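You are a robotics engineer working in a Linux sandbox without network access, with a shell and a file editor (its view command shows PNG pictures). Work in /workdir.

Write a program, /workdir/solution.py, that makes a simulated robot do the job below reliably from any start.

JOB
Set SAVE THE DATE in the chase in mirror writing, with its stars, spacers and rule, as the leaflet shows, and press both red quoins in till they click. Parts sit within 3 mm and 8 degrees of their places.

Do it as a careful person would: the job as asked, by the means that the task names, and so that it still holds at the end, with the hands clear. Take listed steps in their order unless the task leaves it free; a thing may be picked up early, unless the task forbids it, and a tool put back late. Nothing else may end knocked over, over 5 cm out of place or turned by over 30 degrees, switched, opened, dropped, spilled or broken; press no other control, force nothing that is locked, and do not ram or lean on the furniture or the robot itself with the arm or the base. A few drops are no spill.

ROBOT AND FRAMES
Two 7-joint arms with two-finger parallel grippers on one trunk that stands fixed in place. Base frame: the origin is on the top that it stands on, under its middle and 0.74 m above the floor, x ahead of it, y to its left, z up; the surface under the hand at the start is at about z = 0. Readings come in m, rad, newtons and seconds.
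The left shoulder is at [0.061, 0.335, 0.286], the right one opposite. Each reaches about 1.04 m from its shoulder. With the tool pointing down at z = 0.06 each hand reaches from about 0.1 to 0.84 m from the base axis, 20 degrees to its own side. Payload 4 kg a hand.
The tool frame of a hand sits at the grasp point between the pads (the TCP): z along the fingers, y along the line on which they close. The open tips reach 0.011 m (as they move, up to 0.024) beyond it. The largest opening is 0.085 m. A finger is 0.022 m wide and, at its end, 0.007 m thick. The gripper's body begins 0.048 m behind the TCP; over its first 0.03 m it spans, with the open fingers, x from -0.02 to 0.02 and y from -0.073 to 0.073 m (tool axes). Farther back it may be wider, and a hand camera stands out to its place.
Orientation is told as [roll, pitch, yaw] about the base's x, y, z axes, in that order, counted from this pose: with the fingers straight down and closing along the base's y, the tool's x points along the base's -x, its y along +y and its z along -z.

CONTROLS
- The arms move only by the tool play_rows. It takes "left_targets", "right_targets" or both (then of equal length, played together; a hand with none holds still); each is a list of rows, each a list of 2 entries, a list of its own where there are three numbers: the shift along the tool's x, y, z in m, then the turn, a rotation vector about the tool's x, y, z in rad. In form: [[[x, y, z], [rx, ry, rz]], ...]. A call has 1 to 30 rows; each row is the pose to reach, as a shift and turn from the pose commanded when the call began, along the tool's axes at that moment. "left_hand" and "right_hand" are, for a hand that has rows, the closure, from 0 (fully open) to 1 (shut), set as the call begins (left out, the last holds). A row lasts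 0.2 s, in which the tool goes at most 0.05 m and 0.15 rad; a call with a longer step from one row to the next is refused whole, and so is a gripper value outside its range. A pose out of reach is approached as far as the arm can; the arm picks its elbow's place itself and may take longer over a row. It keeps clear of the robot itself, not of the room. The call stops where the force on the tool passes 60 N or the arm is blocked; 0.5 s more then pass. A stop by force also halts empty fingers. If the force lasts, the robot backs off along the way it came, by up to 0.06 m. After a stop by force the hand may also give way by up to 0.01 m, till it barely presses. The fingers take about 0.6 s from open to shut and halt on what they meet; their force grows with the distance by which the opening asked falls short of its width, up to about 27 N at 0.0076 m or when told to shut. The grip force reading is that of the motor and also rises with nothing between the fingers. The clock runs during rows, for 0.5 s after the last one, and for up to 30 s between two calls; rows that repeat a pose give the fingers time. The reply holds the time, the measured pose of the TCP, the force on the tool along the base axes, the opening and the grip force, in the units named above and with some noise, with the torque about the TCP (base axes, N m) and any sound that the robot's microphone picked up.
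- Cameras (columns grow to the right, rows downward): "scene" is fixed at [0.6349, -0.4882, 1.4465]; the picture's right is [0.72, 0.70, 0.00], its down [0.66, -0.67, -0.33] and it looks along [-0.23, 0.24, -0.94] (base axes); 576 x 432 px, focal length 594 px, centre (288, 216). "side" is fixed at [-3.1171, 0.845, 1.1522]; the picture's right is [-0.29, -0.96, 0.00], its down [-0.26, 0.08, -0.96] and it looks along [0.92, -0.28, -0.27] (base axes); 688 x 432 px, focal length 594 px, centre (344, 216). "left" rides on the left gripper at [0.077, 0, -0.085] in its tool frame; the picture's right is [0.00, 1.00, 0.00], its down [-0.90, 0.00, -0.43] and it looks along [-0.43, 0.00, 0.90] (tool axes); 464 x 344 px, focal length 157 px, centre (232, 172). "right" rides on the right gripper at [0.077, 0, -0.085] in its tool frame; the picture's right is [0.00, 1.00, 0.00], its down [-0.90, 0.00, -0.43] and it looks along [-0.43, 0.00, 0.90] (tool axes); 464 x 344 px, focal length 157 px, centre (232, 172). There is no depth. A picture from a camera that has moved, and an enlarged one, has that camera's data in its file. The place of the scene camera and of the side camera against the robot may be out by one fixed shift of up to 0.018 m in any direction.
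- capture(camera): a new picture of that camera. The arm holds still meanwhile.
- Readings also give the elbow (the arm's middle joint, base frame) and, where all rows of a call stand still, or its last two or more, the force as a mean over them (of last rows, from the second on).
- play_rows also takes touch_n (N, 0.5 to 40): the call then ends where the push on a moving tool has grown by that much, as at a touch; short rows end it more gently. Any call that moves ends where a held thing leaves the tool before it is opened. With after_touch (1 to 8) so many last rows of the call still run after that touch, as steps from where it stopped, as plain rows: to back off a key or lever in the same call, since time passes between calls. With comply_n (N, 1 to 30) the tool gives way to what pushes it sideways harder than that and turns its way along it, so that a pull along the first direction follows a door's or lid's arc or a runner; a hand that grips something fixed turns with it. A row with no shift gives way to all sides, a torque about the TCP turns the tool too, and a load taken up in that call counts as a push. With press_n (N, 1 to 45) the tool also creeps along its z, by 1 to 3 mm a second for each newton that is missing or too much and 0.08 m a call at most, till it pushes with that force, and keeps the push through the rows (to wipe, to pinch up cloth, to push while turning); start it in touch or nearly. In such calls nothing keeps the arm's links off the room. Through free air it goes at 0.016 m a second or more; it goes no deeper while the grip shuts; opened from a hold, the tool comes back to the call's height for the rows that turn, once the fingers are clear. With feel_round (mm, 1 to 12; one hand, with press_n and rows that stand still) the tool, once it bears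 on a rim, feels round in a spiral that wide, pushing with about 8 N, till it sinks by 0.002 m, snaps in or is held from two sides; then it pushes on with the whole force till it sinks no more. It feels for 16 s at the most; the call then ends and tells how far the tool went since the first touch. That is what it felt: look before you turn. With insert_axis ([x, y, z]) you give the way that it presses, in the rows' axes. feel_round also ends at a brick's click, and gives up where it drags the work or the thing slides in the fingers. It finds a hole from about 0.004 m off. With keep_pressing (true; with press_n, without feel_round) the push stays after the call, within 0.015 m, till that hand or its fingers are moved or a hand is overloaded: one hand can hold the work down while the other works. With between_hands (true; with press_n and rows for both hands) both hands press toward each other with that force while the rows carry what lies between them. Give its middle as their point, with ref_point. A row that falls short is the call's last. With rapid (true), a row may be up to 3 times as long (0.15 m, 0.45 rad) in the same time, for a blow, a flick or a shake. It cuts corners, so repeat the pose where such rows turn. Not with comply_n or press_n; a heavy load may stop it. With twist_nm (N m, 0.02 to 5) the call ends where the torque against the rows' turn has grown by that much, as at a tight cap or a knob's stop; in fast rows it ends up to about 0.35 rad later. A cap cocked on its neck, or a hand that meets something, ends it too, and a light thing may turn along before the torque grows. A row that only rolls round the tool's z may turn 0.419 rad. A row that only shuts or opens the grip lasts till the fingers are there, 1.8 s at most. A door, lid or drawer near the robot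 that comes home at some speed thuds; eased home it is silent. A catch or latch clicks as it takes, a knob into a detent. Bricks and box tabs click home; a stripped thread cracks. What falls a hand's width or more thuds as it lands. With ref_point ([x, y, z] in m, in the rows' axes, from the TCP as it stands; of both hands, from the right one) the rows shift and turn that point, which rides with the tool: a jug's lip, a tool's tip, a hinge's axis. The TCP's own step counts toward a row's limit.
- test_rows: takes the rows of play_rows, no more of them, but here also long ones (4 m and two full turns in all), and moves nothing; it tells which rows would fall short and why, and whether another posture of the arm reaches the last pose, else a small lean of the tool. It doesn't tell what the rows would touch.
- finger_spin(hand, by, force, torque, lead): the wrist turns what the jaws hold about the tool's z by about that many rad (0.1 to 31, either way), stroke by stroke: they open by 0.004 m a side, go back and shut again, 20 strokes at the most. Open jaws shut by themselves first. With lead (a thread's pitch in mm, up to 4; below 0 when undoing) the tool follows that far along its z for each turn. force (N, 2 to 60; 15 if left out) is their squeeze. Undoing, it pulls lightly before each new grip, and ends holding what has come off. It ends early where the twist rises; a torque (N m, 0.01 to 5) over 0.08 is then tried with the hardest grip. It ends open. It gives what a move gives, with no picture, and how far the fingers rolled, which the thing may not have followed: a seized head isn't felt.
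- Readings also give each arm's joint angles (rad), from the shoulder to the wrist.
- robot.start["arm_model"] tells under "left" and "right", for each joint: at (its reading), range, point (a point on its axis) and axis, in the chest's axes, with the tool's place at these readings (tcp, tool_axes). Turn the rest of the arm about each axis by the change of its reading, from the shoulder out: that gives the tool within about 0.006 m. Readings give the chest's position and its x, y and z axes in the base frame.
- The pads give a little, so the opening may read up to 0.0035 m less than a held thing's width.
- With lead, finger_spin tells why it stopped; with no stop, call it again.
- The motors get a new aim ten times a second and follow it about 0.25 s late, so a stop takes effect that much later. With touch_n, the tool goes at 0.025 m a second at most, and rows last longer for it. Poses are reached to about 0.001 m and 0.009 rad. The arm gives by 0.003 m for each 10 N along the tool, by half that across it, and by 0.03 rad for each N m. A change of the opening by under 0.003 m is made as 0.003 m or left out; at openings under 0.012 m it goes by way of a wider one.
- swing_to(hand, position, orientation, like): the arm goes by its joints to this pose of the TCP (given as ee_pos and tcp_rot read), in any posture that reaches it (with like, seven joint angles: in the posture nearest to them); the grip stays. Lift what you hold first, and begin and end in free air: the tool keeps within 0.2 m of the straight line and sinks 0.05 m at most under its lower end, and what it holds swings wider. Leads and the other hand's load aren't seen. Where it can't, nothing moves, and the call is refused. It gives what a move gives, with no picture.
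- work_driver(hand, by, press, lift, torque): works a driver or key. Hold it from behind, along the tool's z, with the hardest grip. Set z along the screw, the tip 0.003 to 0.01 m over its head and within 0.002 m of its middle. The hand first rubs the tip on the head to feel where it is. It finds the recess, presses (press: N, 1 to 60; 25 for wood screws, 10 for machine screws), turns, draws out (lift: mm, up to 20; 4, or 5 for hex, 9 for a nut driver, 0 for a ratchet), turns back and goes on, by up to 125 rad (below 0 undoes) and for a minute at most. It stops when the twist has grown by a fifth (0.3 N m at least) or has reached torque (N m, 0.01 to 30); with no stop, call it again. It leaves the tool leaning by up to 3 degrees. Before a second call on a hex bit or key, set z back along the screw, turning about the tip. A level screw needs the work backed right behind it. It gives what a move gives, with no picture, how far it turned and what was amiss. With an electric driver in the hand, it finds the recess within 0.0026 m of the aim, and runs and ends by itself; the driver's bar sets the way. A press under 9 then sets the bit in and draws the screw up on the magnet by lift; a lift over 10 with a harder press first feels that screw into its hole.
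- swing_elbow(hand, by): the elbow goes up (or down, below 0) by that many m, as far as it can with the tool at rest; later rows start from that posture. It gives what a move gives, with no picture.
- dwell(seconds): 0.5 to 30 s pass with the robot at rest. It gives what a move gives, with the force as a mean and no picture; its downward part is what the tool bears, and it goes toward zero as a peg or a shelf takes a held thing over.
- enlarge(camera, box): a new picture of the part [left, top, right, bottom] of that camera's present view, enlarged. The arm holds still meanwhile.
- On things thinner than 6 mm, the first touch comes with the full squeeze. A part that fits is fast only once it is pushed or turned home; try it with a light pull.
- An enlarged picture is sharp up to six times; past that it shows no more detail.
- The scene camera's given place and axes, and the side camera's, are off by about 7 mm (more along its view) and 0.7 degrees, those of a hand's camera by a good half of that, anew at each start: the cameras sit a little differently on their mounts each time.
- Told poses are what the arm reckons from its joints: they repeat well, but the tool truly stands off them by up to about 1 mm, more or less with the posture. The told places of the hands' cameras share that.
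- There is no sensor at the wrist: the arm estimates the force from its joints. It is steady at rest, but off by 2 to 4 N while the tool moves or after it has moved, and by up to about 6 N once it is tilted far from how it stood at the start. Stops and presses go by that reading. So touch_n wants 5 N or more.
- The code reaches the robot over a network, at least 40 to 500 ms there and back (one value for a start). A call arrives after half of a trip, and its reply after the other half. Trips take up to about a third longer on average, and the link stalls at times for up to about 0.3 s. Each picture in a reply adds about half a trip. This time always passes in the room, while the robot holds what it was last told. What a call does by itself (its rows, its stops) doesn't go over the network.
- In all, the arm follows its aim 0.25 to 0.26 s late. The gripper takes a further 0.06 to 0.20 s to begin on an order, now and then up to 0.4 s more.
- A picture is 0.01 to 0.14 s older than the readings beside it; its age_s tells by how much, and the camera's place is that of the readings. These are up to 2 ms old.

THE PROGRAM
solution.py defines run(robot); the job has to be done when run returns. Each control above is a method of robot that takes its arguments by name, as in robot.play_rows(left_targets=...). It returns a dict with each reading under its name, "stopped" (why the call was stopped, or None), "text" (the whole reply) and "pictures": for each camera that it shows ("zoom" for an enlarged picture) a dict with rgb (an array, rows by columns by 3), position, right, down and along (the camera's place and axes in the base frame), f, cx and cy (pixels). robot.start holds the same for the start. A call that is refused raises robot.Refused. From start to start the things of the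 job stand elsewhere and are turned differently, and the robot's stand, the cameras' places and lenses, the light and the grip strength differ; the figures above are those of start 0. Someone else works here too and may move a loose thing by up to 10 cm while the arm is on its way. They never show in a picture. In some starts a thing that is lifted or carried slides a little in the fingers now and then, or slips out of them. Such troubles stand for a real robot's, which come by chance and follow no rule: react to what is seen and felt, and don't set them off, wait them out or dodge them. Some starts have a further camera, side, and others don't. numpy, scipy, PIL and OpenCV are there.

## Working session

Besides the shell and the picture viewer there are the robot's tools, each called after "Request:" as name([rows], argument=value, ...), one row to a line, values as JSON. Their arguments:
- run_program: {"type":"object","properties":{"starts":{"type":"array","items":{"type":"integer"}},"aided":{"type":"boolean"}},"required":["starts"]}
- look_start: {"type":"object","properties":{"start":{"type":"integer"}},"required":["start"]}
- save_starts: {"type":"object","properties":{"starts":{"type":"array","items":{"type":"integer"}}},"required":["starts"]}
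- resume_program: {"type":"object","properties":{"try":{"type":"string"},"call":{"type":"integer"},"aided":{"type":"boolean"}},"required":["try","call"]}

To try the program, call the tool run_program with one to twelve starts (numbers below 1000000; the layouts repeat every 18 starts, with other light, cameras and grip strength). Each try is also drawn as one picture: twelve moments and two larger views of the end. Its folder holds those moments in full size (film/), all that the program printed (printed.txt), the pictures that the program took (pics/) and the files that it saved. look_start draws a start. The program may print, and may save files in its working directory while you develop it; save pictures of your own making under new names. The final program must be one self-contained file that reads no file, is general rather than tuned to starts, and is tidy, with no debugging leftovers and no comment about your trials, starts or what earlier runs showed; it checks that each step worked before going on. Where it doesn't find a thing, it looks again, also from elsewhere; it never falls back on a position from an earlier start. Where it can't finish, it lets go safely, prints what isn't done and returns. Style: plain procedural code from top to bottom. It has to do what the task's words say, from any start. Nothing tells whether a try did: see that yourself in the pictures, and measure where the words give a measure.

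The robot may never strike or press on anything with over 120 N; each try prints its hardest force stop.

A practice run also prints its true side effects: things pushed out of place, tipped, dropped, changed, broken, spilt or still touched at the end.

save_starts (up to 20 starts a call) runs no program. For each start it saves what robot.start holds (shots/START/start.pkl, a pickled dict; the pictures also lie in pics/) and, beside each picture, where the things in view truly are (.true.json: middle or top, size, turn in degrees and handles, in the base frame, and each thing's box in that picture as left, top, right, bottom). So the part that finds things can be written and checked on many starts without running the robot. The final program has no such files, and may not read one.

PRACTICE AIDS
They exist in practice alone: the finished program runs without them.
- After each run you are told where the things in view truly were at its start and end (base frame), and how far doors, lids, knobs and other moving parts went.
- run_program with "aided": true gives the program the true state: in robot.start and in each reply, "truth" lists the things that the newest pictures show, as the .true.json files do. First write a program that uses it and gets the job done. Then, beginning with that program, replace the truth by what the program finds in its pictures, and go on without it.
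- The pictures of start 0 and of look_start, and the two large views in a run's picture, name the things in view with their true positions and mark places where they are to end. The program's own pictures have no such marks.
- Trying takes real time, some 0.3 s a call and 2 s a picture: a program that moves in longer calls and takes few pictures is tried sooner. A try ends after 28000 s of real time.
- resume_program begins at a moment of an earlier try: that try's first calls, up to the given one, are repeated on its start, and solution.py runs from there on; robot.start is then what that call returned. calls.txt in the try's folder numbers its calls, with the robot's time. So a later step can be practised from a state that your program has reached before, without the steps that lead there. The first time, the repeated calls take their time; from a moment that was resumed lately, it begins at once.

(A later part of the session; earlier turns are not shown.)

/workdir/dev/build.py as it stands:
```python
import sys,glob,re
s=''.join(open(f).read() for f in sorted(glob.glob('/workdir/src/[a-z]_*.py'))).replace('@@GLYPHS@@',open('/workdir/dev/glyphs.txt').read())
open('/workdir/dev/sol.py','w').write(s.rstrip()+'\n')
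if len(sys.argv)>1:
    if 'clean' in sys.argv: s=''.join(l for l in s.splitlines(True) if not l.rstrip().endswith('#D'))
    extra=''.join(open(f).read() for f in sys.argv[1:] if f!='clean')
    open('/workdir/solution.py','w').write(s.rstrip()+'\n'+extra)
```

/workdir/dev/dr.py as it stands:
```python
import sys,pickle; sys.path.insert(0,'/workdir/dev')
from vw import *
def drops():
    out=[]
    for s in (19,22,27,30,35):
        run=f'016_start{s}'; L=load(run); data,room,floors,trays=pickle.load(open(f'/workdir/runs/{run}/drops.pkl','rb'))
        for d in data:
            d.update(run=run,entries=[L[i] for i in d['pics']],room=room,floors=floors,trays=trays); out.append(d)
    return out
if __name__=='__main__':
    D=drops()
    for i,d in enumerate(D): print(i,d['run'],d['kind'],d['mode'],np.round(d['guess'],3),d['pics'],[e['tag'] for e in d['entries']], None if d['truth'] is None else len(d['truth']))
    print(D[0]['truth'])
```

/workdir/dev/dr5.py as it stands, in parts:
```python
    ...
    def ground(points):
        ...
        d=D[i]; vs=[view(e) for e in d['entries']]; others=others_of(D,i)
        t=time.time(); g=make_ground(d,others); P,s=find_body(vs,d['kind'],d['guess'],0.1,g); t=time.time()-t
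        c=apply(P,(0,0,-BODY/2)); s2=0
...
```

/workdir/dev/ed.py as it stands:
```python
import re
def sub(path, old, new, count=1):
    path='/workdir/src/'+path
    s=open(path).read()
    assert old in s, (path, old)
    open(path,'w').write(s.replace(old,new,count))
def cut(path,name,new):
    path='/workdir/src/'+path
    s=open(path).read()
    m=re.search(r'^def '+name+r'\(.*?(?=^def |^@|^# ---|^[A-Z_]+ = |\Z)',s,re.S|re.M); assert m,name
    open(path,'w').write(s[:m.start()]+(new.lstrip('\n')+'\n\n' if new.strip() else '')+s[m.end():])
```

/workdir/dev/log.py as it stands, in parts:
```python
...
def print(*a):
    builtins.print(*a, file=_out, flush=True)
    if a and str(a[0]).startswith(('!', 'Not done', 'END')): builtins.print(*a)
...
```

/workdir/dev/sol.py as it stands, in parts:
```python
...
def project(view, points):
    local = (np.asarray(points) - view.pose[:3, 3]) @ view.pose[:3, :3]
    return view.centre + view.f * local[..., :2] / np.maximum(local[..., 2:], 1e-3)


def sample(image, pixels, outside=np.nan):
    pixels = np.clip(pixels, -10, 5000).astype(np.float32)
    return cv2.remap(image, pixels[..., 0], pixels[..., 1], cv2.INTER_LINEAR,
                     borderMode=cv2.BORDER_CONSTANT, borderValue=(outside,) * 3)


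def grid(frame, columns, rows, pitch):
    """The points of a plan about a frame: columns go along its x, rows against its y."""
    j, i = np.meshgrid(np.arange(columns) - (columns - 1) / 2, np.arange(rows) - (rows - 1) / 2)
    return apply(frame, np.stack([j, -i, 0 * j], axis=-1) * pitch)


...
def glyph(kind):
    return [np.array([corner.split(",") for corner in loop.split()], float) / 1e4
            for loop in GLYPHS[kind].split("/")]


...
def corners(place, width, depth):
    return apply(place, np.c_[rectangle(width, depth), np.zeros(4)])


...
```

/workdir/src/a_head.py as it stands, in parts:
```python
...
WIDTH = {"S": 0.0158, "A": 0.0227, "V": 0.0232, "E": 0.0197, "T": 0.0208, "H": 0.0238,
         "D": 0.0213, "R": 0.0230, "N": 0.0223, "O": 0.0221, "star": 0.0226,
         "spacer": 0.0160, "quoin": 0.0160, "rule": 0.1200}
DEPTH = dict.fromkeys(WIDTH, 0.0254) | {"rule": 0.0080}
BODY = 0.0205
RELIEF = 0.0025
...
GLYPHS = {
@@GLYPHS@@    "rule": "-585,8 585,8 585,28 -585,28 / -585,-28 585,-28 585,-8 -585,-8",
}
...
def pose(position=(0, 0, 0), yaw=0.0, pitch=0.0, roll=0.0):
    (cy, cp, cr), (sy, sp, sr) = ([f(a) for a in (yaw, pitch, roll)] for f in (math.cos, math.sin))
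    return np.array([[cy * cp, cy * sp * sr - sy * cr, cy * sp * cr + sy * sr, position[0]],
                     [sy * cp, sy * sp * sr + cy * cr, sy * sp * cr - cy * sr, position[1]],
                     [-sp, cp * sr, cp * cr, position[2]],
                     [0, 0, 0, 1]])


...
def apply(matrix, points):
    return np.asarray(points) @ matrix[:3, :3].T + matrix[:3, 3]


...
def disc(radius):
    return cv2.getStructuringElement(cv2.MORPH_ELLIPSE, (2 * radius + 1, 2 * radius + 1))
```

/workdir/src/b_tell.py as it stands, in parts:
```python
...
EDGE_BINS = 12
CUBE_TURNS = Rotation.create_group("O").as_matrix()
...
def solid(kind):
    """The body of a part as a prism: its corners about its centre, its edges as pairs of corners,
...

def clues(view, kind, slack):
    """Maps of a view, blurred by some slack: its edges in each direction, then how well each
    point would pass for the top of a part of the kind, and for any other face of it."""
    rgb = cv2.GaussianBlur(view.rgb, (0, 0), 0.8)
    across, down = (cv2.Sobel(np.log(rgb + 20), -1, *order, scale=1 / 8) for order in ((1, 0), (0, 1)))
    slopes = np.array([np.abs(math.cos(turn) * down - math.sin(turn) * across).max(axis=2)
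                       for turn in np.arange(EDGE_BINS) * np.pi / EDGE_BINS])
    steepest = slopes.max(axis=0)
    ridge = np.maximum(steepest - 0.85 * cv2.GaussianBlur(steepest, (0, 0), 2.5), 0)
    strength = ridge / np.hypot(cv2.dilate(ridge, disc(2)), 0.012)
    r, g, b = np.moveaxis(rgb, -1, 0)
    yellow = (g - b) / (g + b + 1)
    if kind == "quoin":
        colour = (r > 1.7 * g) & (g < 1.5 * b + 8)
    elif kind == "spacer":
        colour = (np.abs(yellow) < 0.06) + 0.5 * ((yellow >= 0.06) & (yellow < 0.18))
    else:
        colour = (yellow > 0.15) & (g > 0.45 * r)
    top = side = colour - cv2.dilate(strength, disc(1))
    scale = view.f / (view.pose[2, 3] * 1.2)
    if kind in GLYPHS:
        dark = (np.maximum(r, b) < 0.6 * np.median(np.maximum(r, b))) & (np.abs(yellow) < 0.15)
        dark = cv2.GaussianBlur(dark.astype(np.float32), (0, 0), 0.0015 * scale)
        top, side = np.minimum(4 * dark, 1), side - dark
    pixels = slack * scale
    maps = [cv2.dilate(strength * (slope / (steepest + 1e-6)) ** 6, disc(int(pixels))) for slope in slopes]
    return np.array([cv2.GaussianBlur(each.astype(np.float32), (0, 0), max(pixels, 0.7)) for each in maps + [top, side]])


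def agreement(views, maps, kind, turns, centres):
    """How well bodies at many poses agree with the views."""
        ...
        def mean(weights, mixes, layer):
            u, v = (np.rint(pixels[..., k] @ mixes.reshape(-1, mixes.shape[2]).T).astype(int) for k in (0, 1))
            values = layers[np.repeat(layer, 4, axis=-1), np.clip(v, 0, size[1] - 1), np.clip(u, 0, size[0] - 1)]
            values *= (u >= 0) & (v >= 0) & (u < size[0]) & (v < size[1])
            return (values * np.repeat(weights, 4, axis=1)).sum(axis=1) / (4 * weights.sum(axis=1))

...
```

View /workdir/v/a.png

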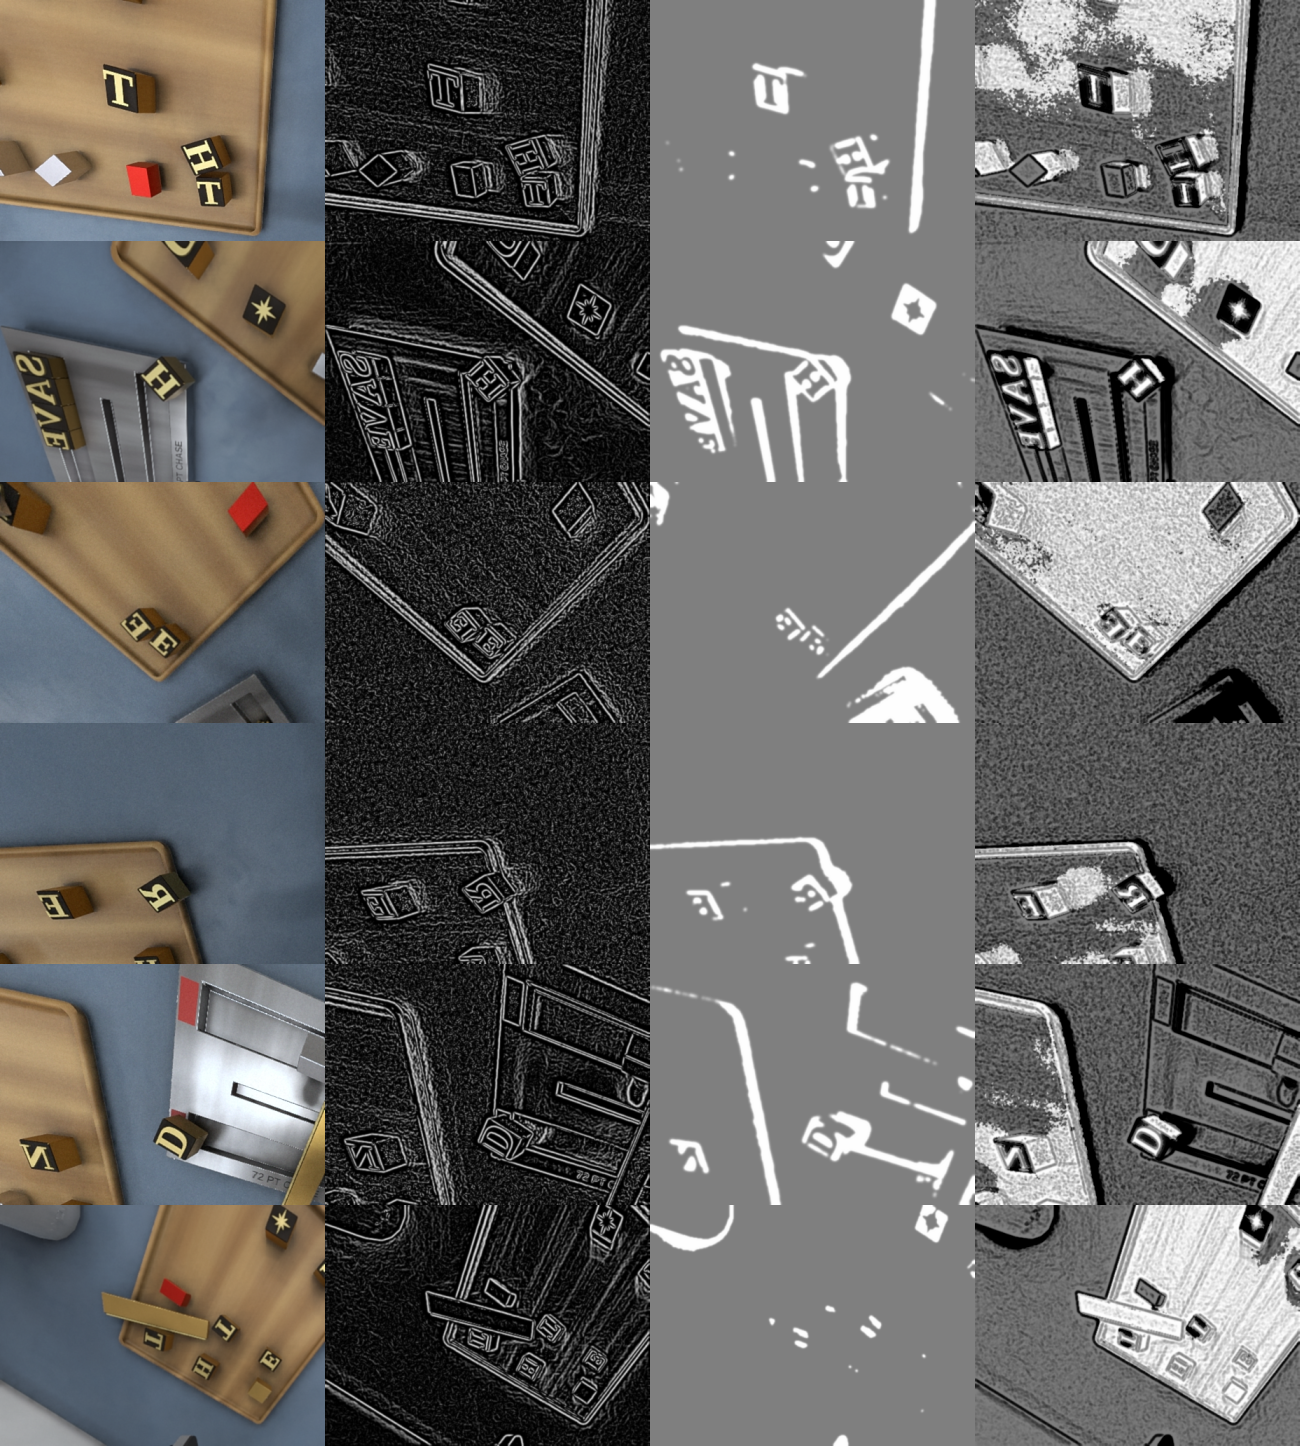

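```bash
cd /workdir; python3 - <<'E'
import sys; sys.path.insert(0,'/workdir/dev')
from ed import *
cut('b_tell.py','clues','''
def clues(view, kind, slack):
    """Maps of a view, blurred by some slack: its edges in each direction, then how well each
    point would pass for the top of a part of the kind, and for any other face of it."""
    scale = view.f / (1.2 * view.pose[2, 3])
    rgb = cv2.GaussianBlur(view.rgb, (0, 0), 0.8)
    across, down = (cv2.Sobel(np.log(rgb + 20), -1, *order, scale=1 / 8) for order in ((1, 0), (0, 1)))
    slopes = np.array([np.abs(math.cos(turn) * down - math.sin(turn) * across).max(axis=2)
                       for turn in np.arange(EDGE_BINS) * np.pi / EDGE_BINS])
    steepest = slopes.max(axis=0)
    ridge = np.maximum(steepest - 0.85 * cv2.GaussianBlur(steepest, (0, 0), 2.5) - 0.5 * np.median(steepest), 0)
    strength = ridge / np.hypot(cv2.dilate(ridge, disc(2)), 0.012)
    r, g, b = np.moveaxis(rgb, -1, 0)
    yellow = (g - b) / (g + b + 1)
    if kind == "quoin":
        colour = (r > 1.7 * g) & (g < 1.5 * b + 8)
    elif kind == "spacer":
        colour = (np.abs(yellow) < 0.06) + 0.5 * ((yellow >= 0.06) & (yellow < 0.18))
    else:
        colour = np.clip((yellow - 0.08) / 0.12, 0, 1) * (g > 0.45 * r)
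    top = side = colour - cv2.dilate(strength, disc(1))
    if kind in GLYPHS:
        top = cv2.dilate(np.clip(steepest / 0.15, 0, 1) * (yellow > 0.05), disc(round(0.003 * scale)))
    maps = [cv2.dilate(strength * (slope / (steepest + 1e-6)) ** 6, disc(int(slack * scale))) for slope in slopes]
    return np.array([cv2.GaussianBlur(each.astype(np.float32), (0, 0), max(slack * scale, 0.7))
                     for each in maps + [top, side]])
''')
cut('b_tell.py','find_body','''
def legibility(views, kind, place):
    """Above zero if the views that face the top of a part show its letter there, below if not."""
    points = grid(np.eye(4), int(WIDTH[kind] / 0.001), int(DEPTH[kind] / 0.001), 0.001).reshape(-1, 3)
    inked = sum(np.array([cv2.pointPolygonTest(loop.astype(np.float32), point[:2], False) > 0 for point in points])
                for loop in glyph(kind)) % 2
    total = 0
    for view in views:
        eye = apply(np.linalg.inv(place), view.pose[:3, 3])
        seen = sample(view.rgb[..., 1], project(view, apply(place, points + [0, 0, RELIEF]))[:, None])[:, 0]
        if eye[2] > 0 and np.isfinite(seen).all():
            shades = np.log(seen + 10)
            match = np.cov(inked, shades)[0, 1] / (inked.std() * math.hypot(shades.std(), 0.1))
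            total += (match - 0.25) * eye[2] / np.linalg.norm(eye)
    return total / len(views)


def find_body(views, kind, middle, radius, ground):
    """The pose of a part near a point, whichever way it lies, and how well it fits the views.
    Random poses are tried, and the best of them are bettered in ever smaller steps."""
    body, random = solid(kind), np.random.default_rng(0)
    probes = np.r_[body.corners, body.corners[body.pairs].mean(axis=1), body.normals * 0.003]
    reach = np.linalg.norm(np.cross(np.eye(3), body.corners[0]), axis=1)

    def scores(turns, centres):
        points = probes @ turns.transpose(0, 2, 1) + centres[:, None]
        sunk = (ground(points) - points[..., 2]).max(axis=1)
        return agreement(views, maps, kind, turns, centres) - 40 * np.maximum(sunk - 0.002, 0)

    def best(turns, centres, count):
        values = np.concatenate([scores(turns[k:k + 5000], centres[k:k + 5000]) for k in range(0, len(turns), 5000)])
        chosen = np.argsort(-values)[:count]
        return turns[chosen], centres[chosen], values[chosen]

    def spun(count, spread):
        return Rotation.from_rotvec(random.normal(size=(count, 3)) * spread).as_matrix()

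    maps = [clues(view, kind, 0.002) for view in views]
    points = random.uniform(-1, 1, (32000, 1, 3)) * [radius, radius, 0.025] + [*middle[:2], 0.028]
    odds = (points[:, 0, 2] > ground(points[:, 0])).astype(float)
    for view, layers in zip(views, maps):
        edginess, likeness = (cv2.GaussianBlur(part.max(axis=0), (0, 0), 5).clip(0, 1) + 0.1
                              for part in np.split(layers, [EDGE_BINS]))
        odds *= sample(edginess * likeness, project(view, points), 0.2)[:, 0] ** 0.7
    count = 100000
    centres = random.choice(points[:, 0], count, p=odds / odds.sum()) + random.normal(0, 0.002, (count, 3))
    tilts = random.choice([0.03, 0.4], (count, 1))
    turns = spun(count, [0, 0, 9]) @ spun(count, tilts) @ random.choice(CUBE_TURNS, count)
    for slack, relabel, keep, rounds in ((0.002, 0, 1200, 6), (0.002, 0, 200, 8), (0.001, 20, 60, 10), (0.0004, 1, 24, 20)):
        if relabel:
            turns = (turns[:relabel, None] @ CUBE_TURNS).reshape(-1, 3, 3)
            centres = np.repeat(centres[:relabel], len(CUBE_TURNS), axis=0)
            maps = [clues(view, kind, slack) for view in views]
        turns, centres, values = best(turns, centres, keep)
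        brood = max(8, 3000 // keep)
        for _ in range(rounds):
            steps = random.choice([0.4 * slack, slack, 0.003], (keep * brood, 1))
            tried = (np.repeat(turns, brood, axis=0) @ spun(keep * brood, steps / reach),
                     np.repeat(centres, brood, axis=0) + random.normal(size=(keep * brood, 3)) * steps * 0.7)
            results = scores(*tried)
            winners = results.reshape(keep, brood).argmax(axis=1) + brood * np.arange(keep)
            gain = results[winners] > values
            turns[gain], centres[gain], values[gain] = (each[winners[gain]] for each in (*tried, results))
        turns, centres, values = best(turns, centres, keep)
    places = [np.r_[np.c_[turn, centre], [[0, 0, 0, 1]]] @ pose((0, 0, BODY / 2)) for turn, centre in zip(turns, centres)]
    if kind in GLYPHS:
        values += [0.7 * legibility(views, kind, place) for place in places]
    return places[np.argmax(values)], values.max()
''')
E
python3 dev/build.py; cd dev; (OMP_NUM_THREADS=1 timeout 570 python3 dr5.py null)
```

```text
0 spacer 0.88 null 0.56 c [ 337.6 -240.7   14.6] up [ 0.   -0.01  1.  ] off 11 t 5.5
1 H 1.30 null 0.44 c [ 367.9 -359.5   15.7] up [0.01 0.01 1.  ] off 20 t 4.7
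2 A 1.24 null 0.42 c [390.2 -17.5  28.7] up [0.01 0.   1.  ] off 10 t 4.8
3 quoin 0.93 null 0.18 c [274.   -8.6  20.1] up [-0.01 -1.   -0.  ] off 36 t 6.1
4 star 0.92 null 0.57 c [ 267.7 -192.3   11.6] up [ 0.01  0.01 -1.  ] off 98 t 4.4
5 spacer 0.88 null 0.54 c [293.  348.4  18.2] up [-0.    0.34 -0.94] off 43 t 4.0
6 O 1.26 null 0.43 c [294.7 139.2  38.6] up [-0.02 -0.    1.  ] off 8 t 4.4
7 R 1.31 null 0.85 c [385.5 128.1  21.7] up [-0.01  0.02  1.  ] off 13 t 4.5
8 H 1.23 null 0.63 c [ 313.5 -143.7   28.2] up [-0.01 -0.    1.  ] off 9 t 4.8
9 spacer 0.92 null 0.70 c [214.7  11.2  27.5] up [ 0.01 -0.01 -1.  ] off 11 t 4.2
10 E 0.92 null 0.49 c [359.9 -86.1  27.2] up [ 1.   -0.01  0.01] off 34 t 4.6
11 star 1.15 null 0.49 c [ 312.6 -444.6   21.2] up [ 0.02 -0.    1.  ] off 16 t 4.4
12 quoin 0.88 null 0.22 c [ 395.9 -281.2   14.7] up [-0. -0.  1.] off 18 t 6.3
13 T 1.15 null 0.45 c [345.2 163.1  19.5] up [ 0.1  -0.27  0.96] off 17 t 4.4
14 spacer 0.92 null 0.88 c [318.6 281.3  38.3] up [0.01 0.01 1.  ] off 9 t 4.5
15 N 0.92 null 0.41 c [318.9   6.6  24.6] up [-0.81  0.58  0.01] off 39 t 4.3
16 spacer 0.88 null 0.61 c [203.9 -82.8  25.4] up [ 1.   -0.   -0.02] off 20 t 4.5
17 H 1.17 null 0.45 c [ 322.8 -274.1   38.2] up [ 0.01 -0.01  1.  ] off 15 t 4.8
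18 spacer 1.00 null 0.37 c [494.  358.8  21.2] up [ 0.02  0.   -1.  ] off 11 t 4.2
19 E 1.07 null 0.44 c [322.6 142.3  15. ] up [-0.03  0.01  1.  ] off 13 t 4.6
20 star 0.96 null 0.85 c [ 408.4 -192.3   10.8] up [ 1.   -0.   -0.01] off 60 t 4.4
21 spacer 0.87 null 0.56 c [354.6 230.6  15.8] up [-0.01  0.01  1.  ] off 14 t 4.7
22 spacer 0.95 null 0.64 c [318.1  34.2  27.8] up [ 0.01 -0.02 -1.  ] off 10 t 5.0
23 R 0.97 null 0.52 c [ 372.7 -313.5   17.6] up [-0. -0. -1.] off 38 t 4.6
24 rule 0.87 null 0.72 c [ 220.3 -338.1   13.3] up [ 0.07 -1.    0.07] off 26 t 4.9
25 quoin 0.81 null 0.34 c [373.7  86.5  21.8] up [-0.8  -0.6   0.04] off 42 t 6.4
26 N 0.89 null 0.49 c [ 283.7 -193.2   19. ] up [-0.05  0.02 -1.  ] off 54 t 5.3
27 H 0.95 null 0.50 c [ 340.9 -103.    18.5] up [-0.59 -0.78  0.21] off 26 t 5.2
28 rule 0.80 null 0.74 c [316.4 -39.1  21.8] up [-0.    1.    0.06] off 25 t 5.3
29 A 0.93 null 0.48 c [272.4 352.9  17.1] up [-0. -1.  0.] off 14 t 5.4
30 spacer 0.85 null 0.64 c [399.5 -33.3  19.8] up [ 0.82 -0.01  0.57] off 38 t 5.0
31 T 1.20 null 0.49 c [233.3 185.2  38.6] up [ 0. -0.  1.] off 21 t 5.1
32 quoin 0.93 null 0.24 c [446.  -84.7   7.8] up [-1.    0.01 -0.04] off 34 t 6.6
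33 D 1.18 null 0.51 c [333.   65.5  27.9] up [ 0.01 -0.    1.  ] off 18 t 5.4
34 R 1.22 null 0.47 c [ 391.3 -472.3   20.8] up [ 0.   -0.02  1.  ] off 26 t 4.9
```

View /workdir/v/a.png

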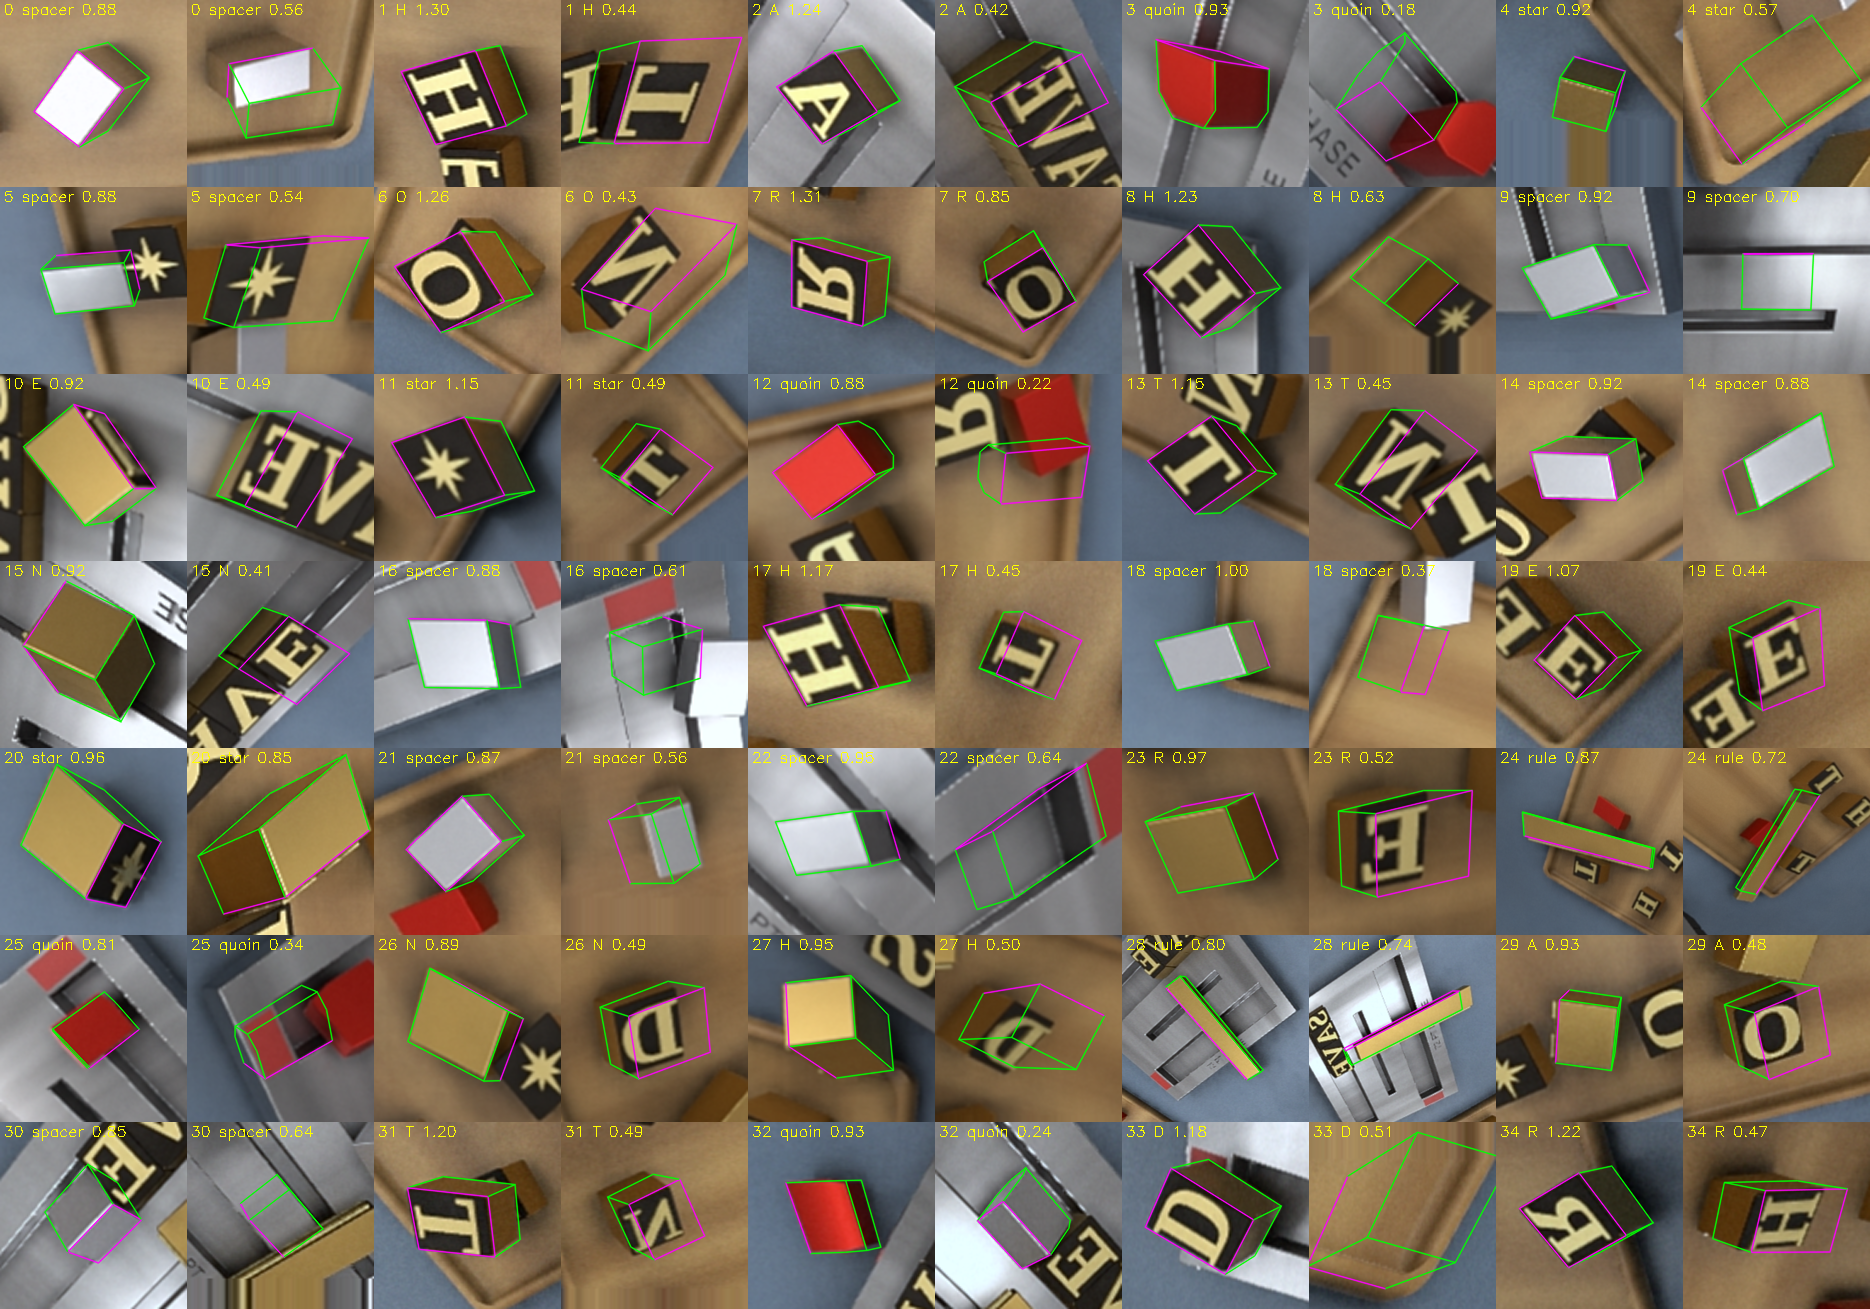

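```bash
cd /workdir; ls runs/015_start12 runs/015_start12/film | head -40; python3 - <<'E'
import cv2,glob
f=sorted(glob.glob('/workdir/runs/015_start12/film/*'))
print(cv2.imread(f[3]).shape)
import numpy as np
cv2.imwrite('/workdir/v/a.png',np.vstack([np.hstack([cv2.imread(f[k]) for k in r]) for r in ((2,4),(6,9))]))
E
```

```text
runs/015_start12:
calls.txt
film
film.png
log.pkl
log.txt
pics
printed.txt
solution.py

runs/015_start12/film:
00_0s.png
01_35s.png
02_67s.png
03_92s.png
04_120s.png
05_153s.png
06_210s.png
07_264s.png
08_336s.png
09_417s.png
10_544s.png
11_670s.png
(400, 640, 3)
```

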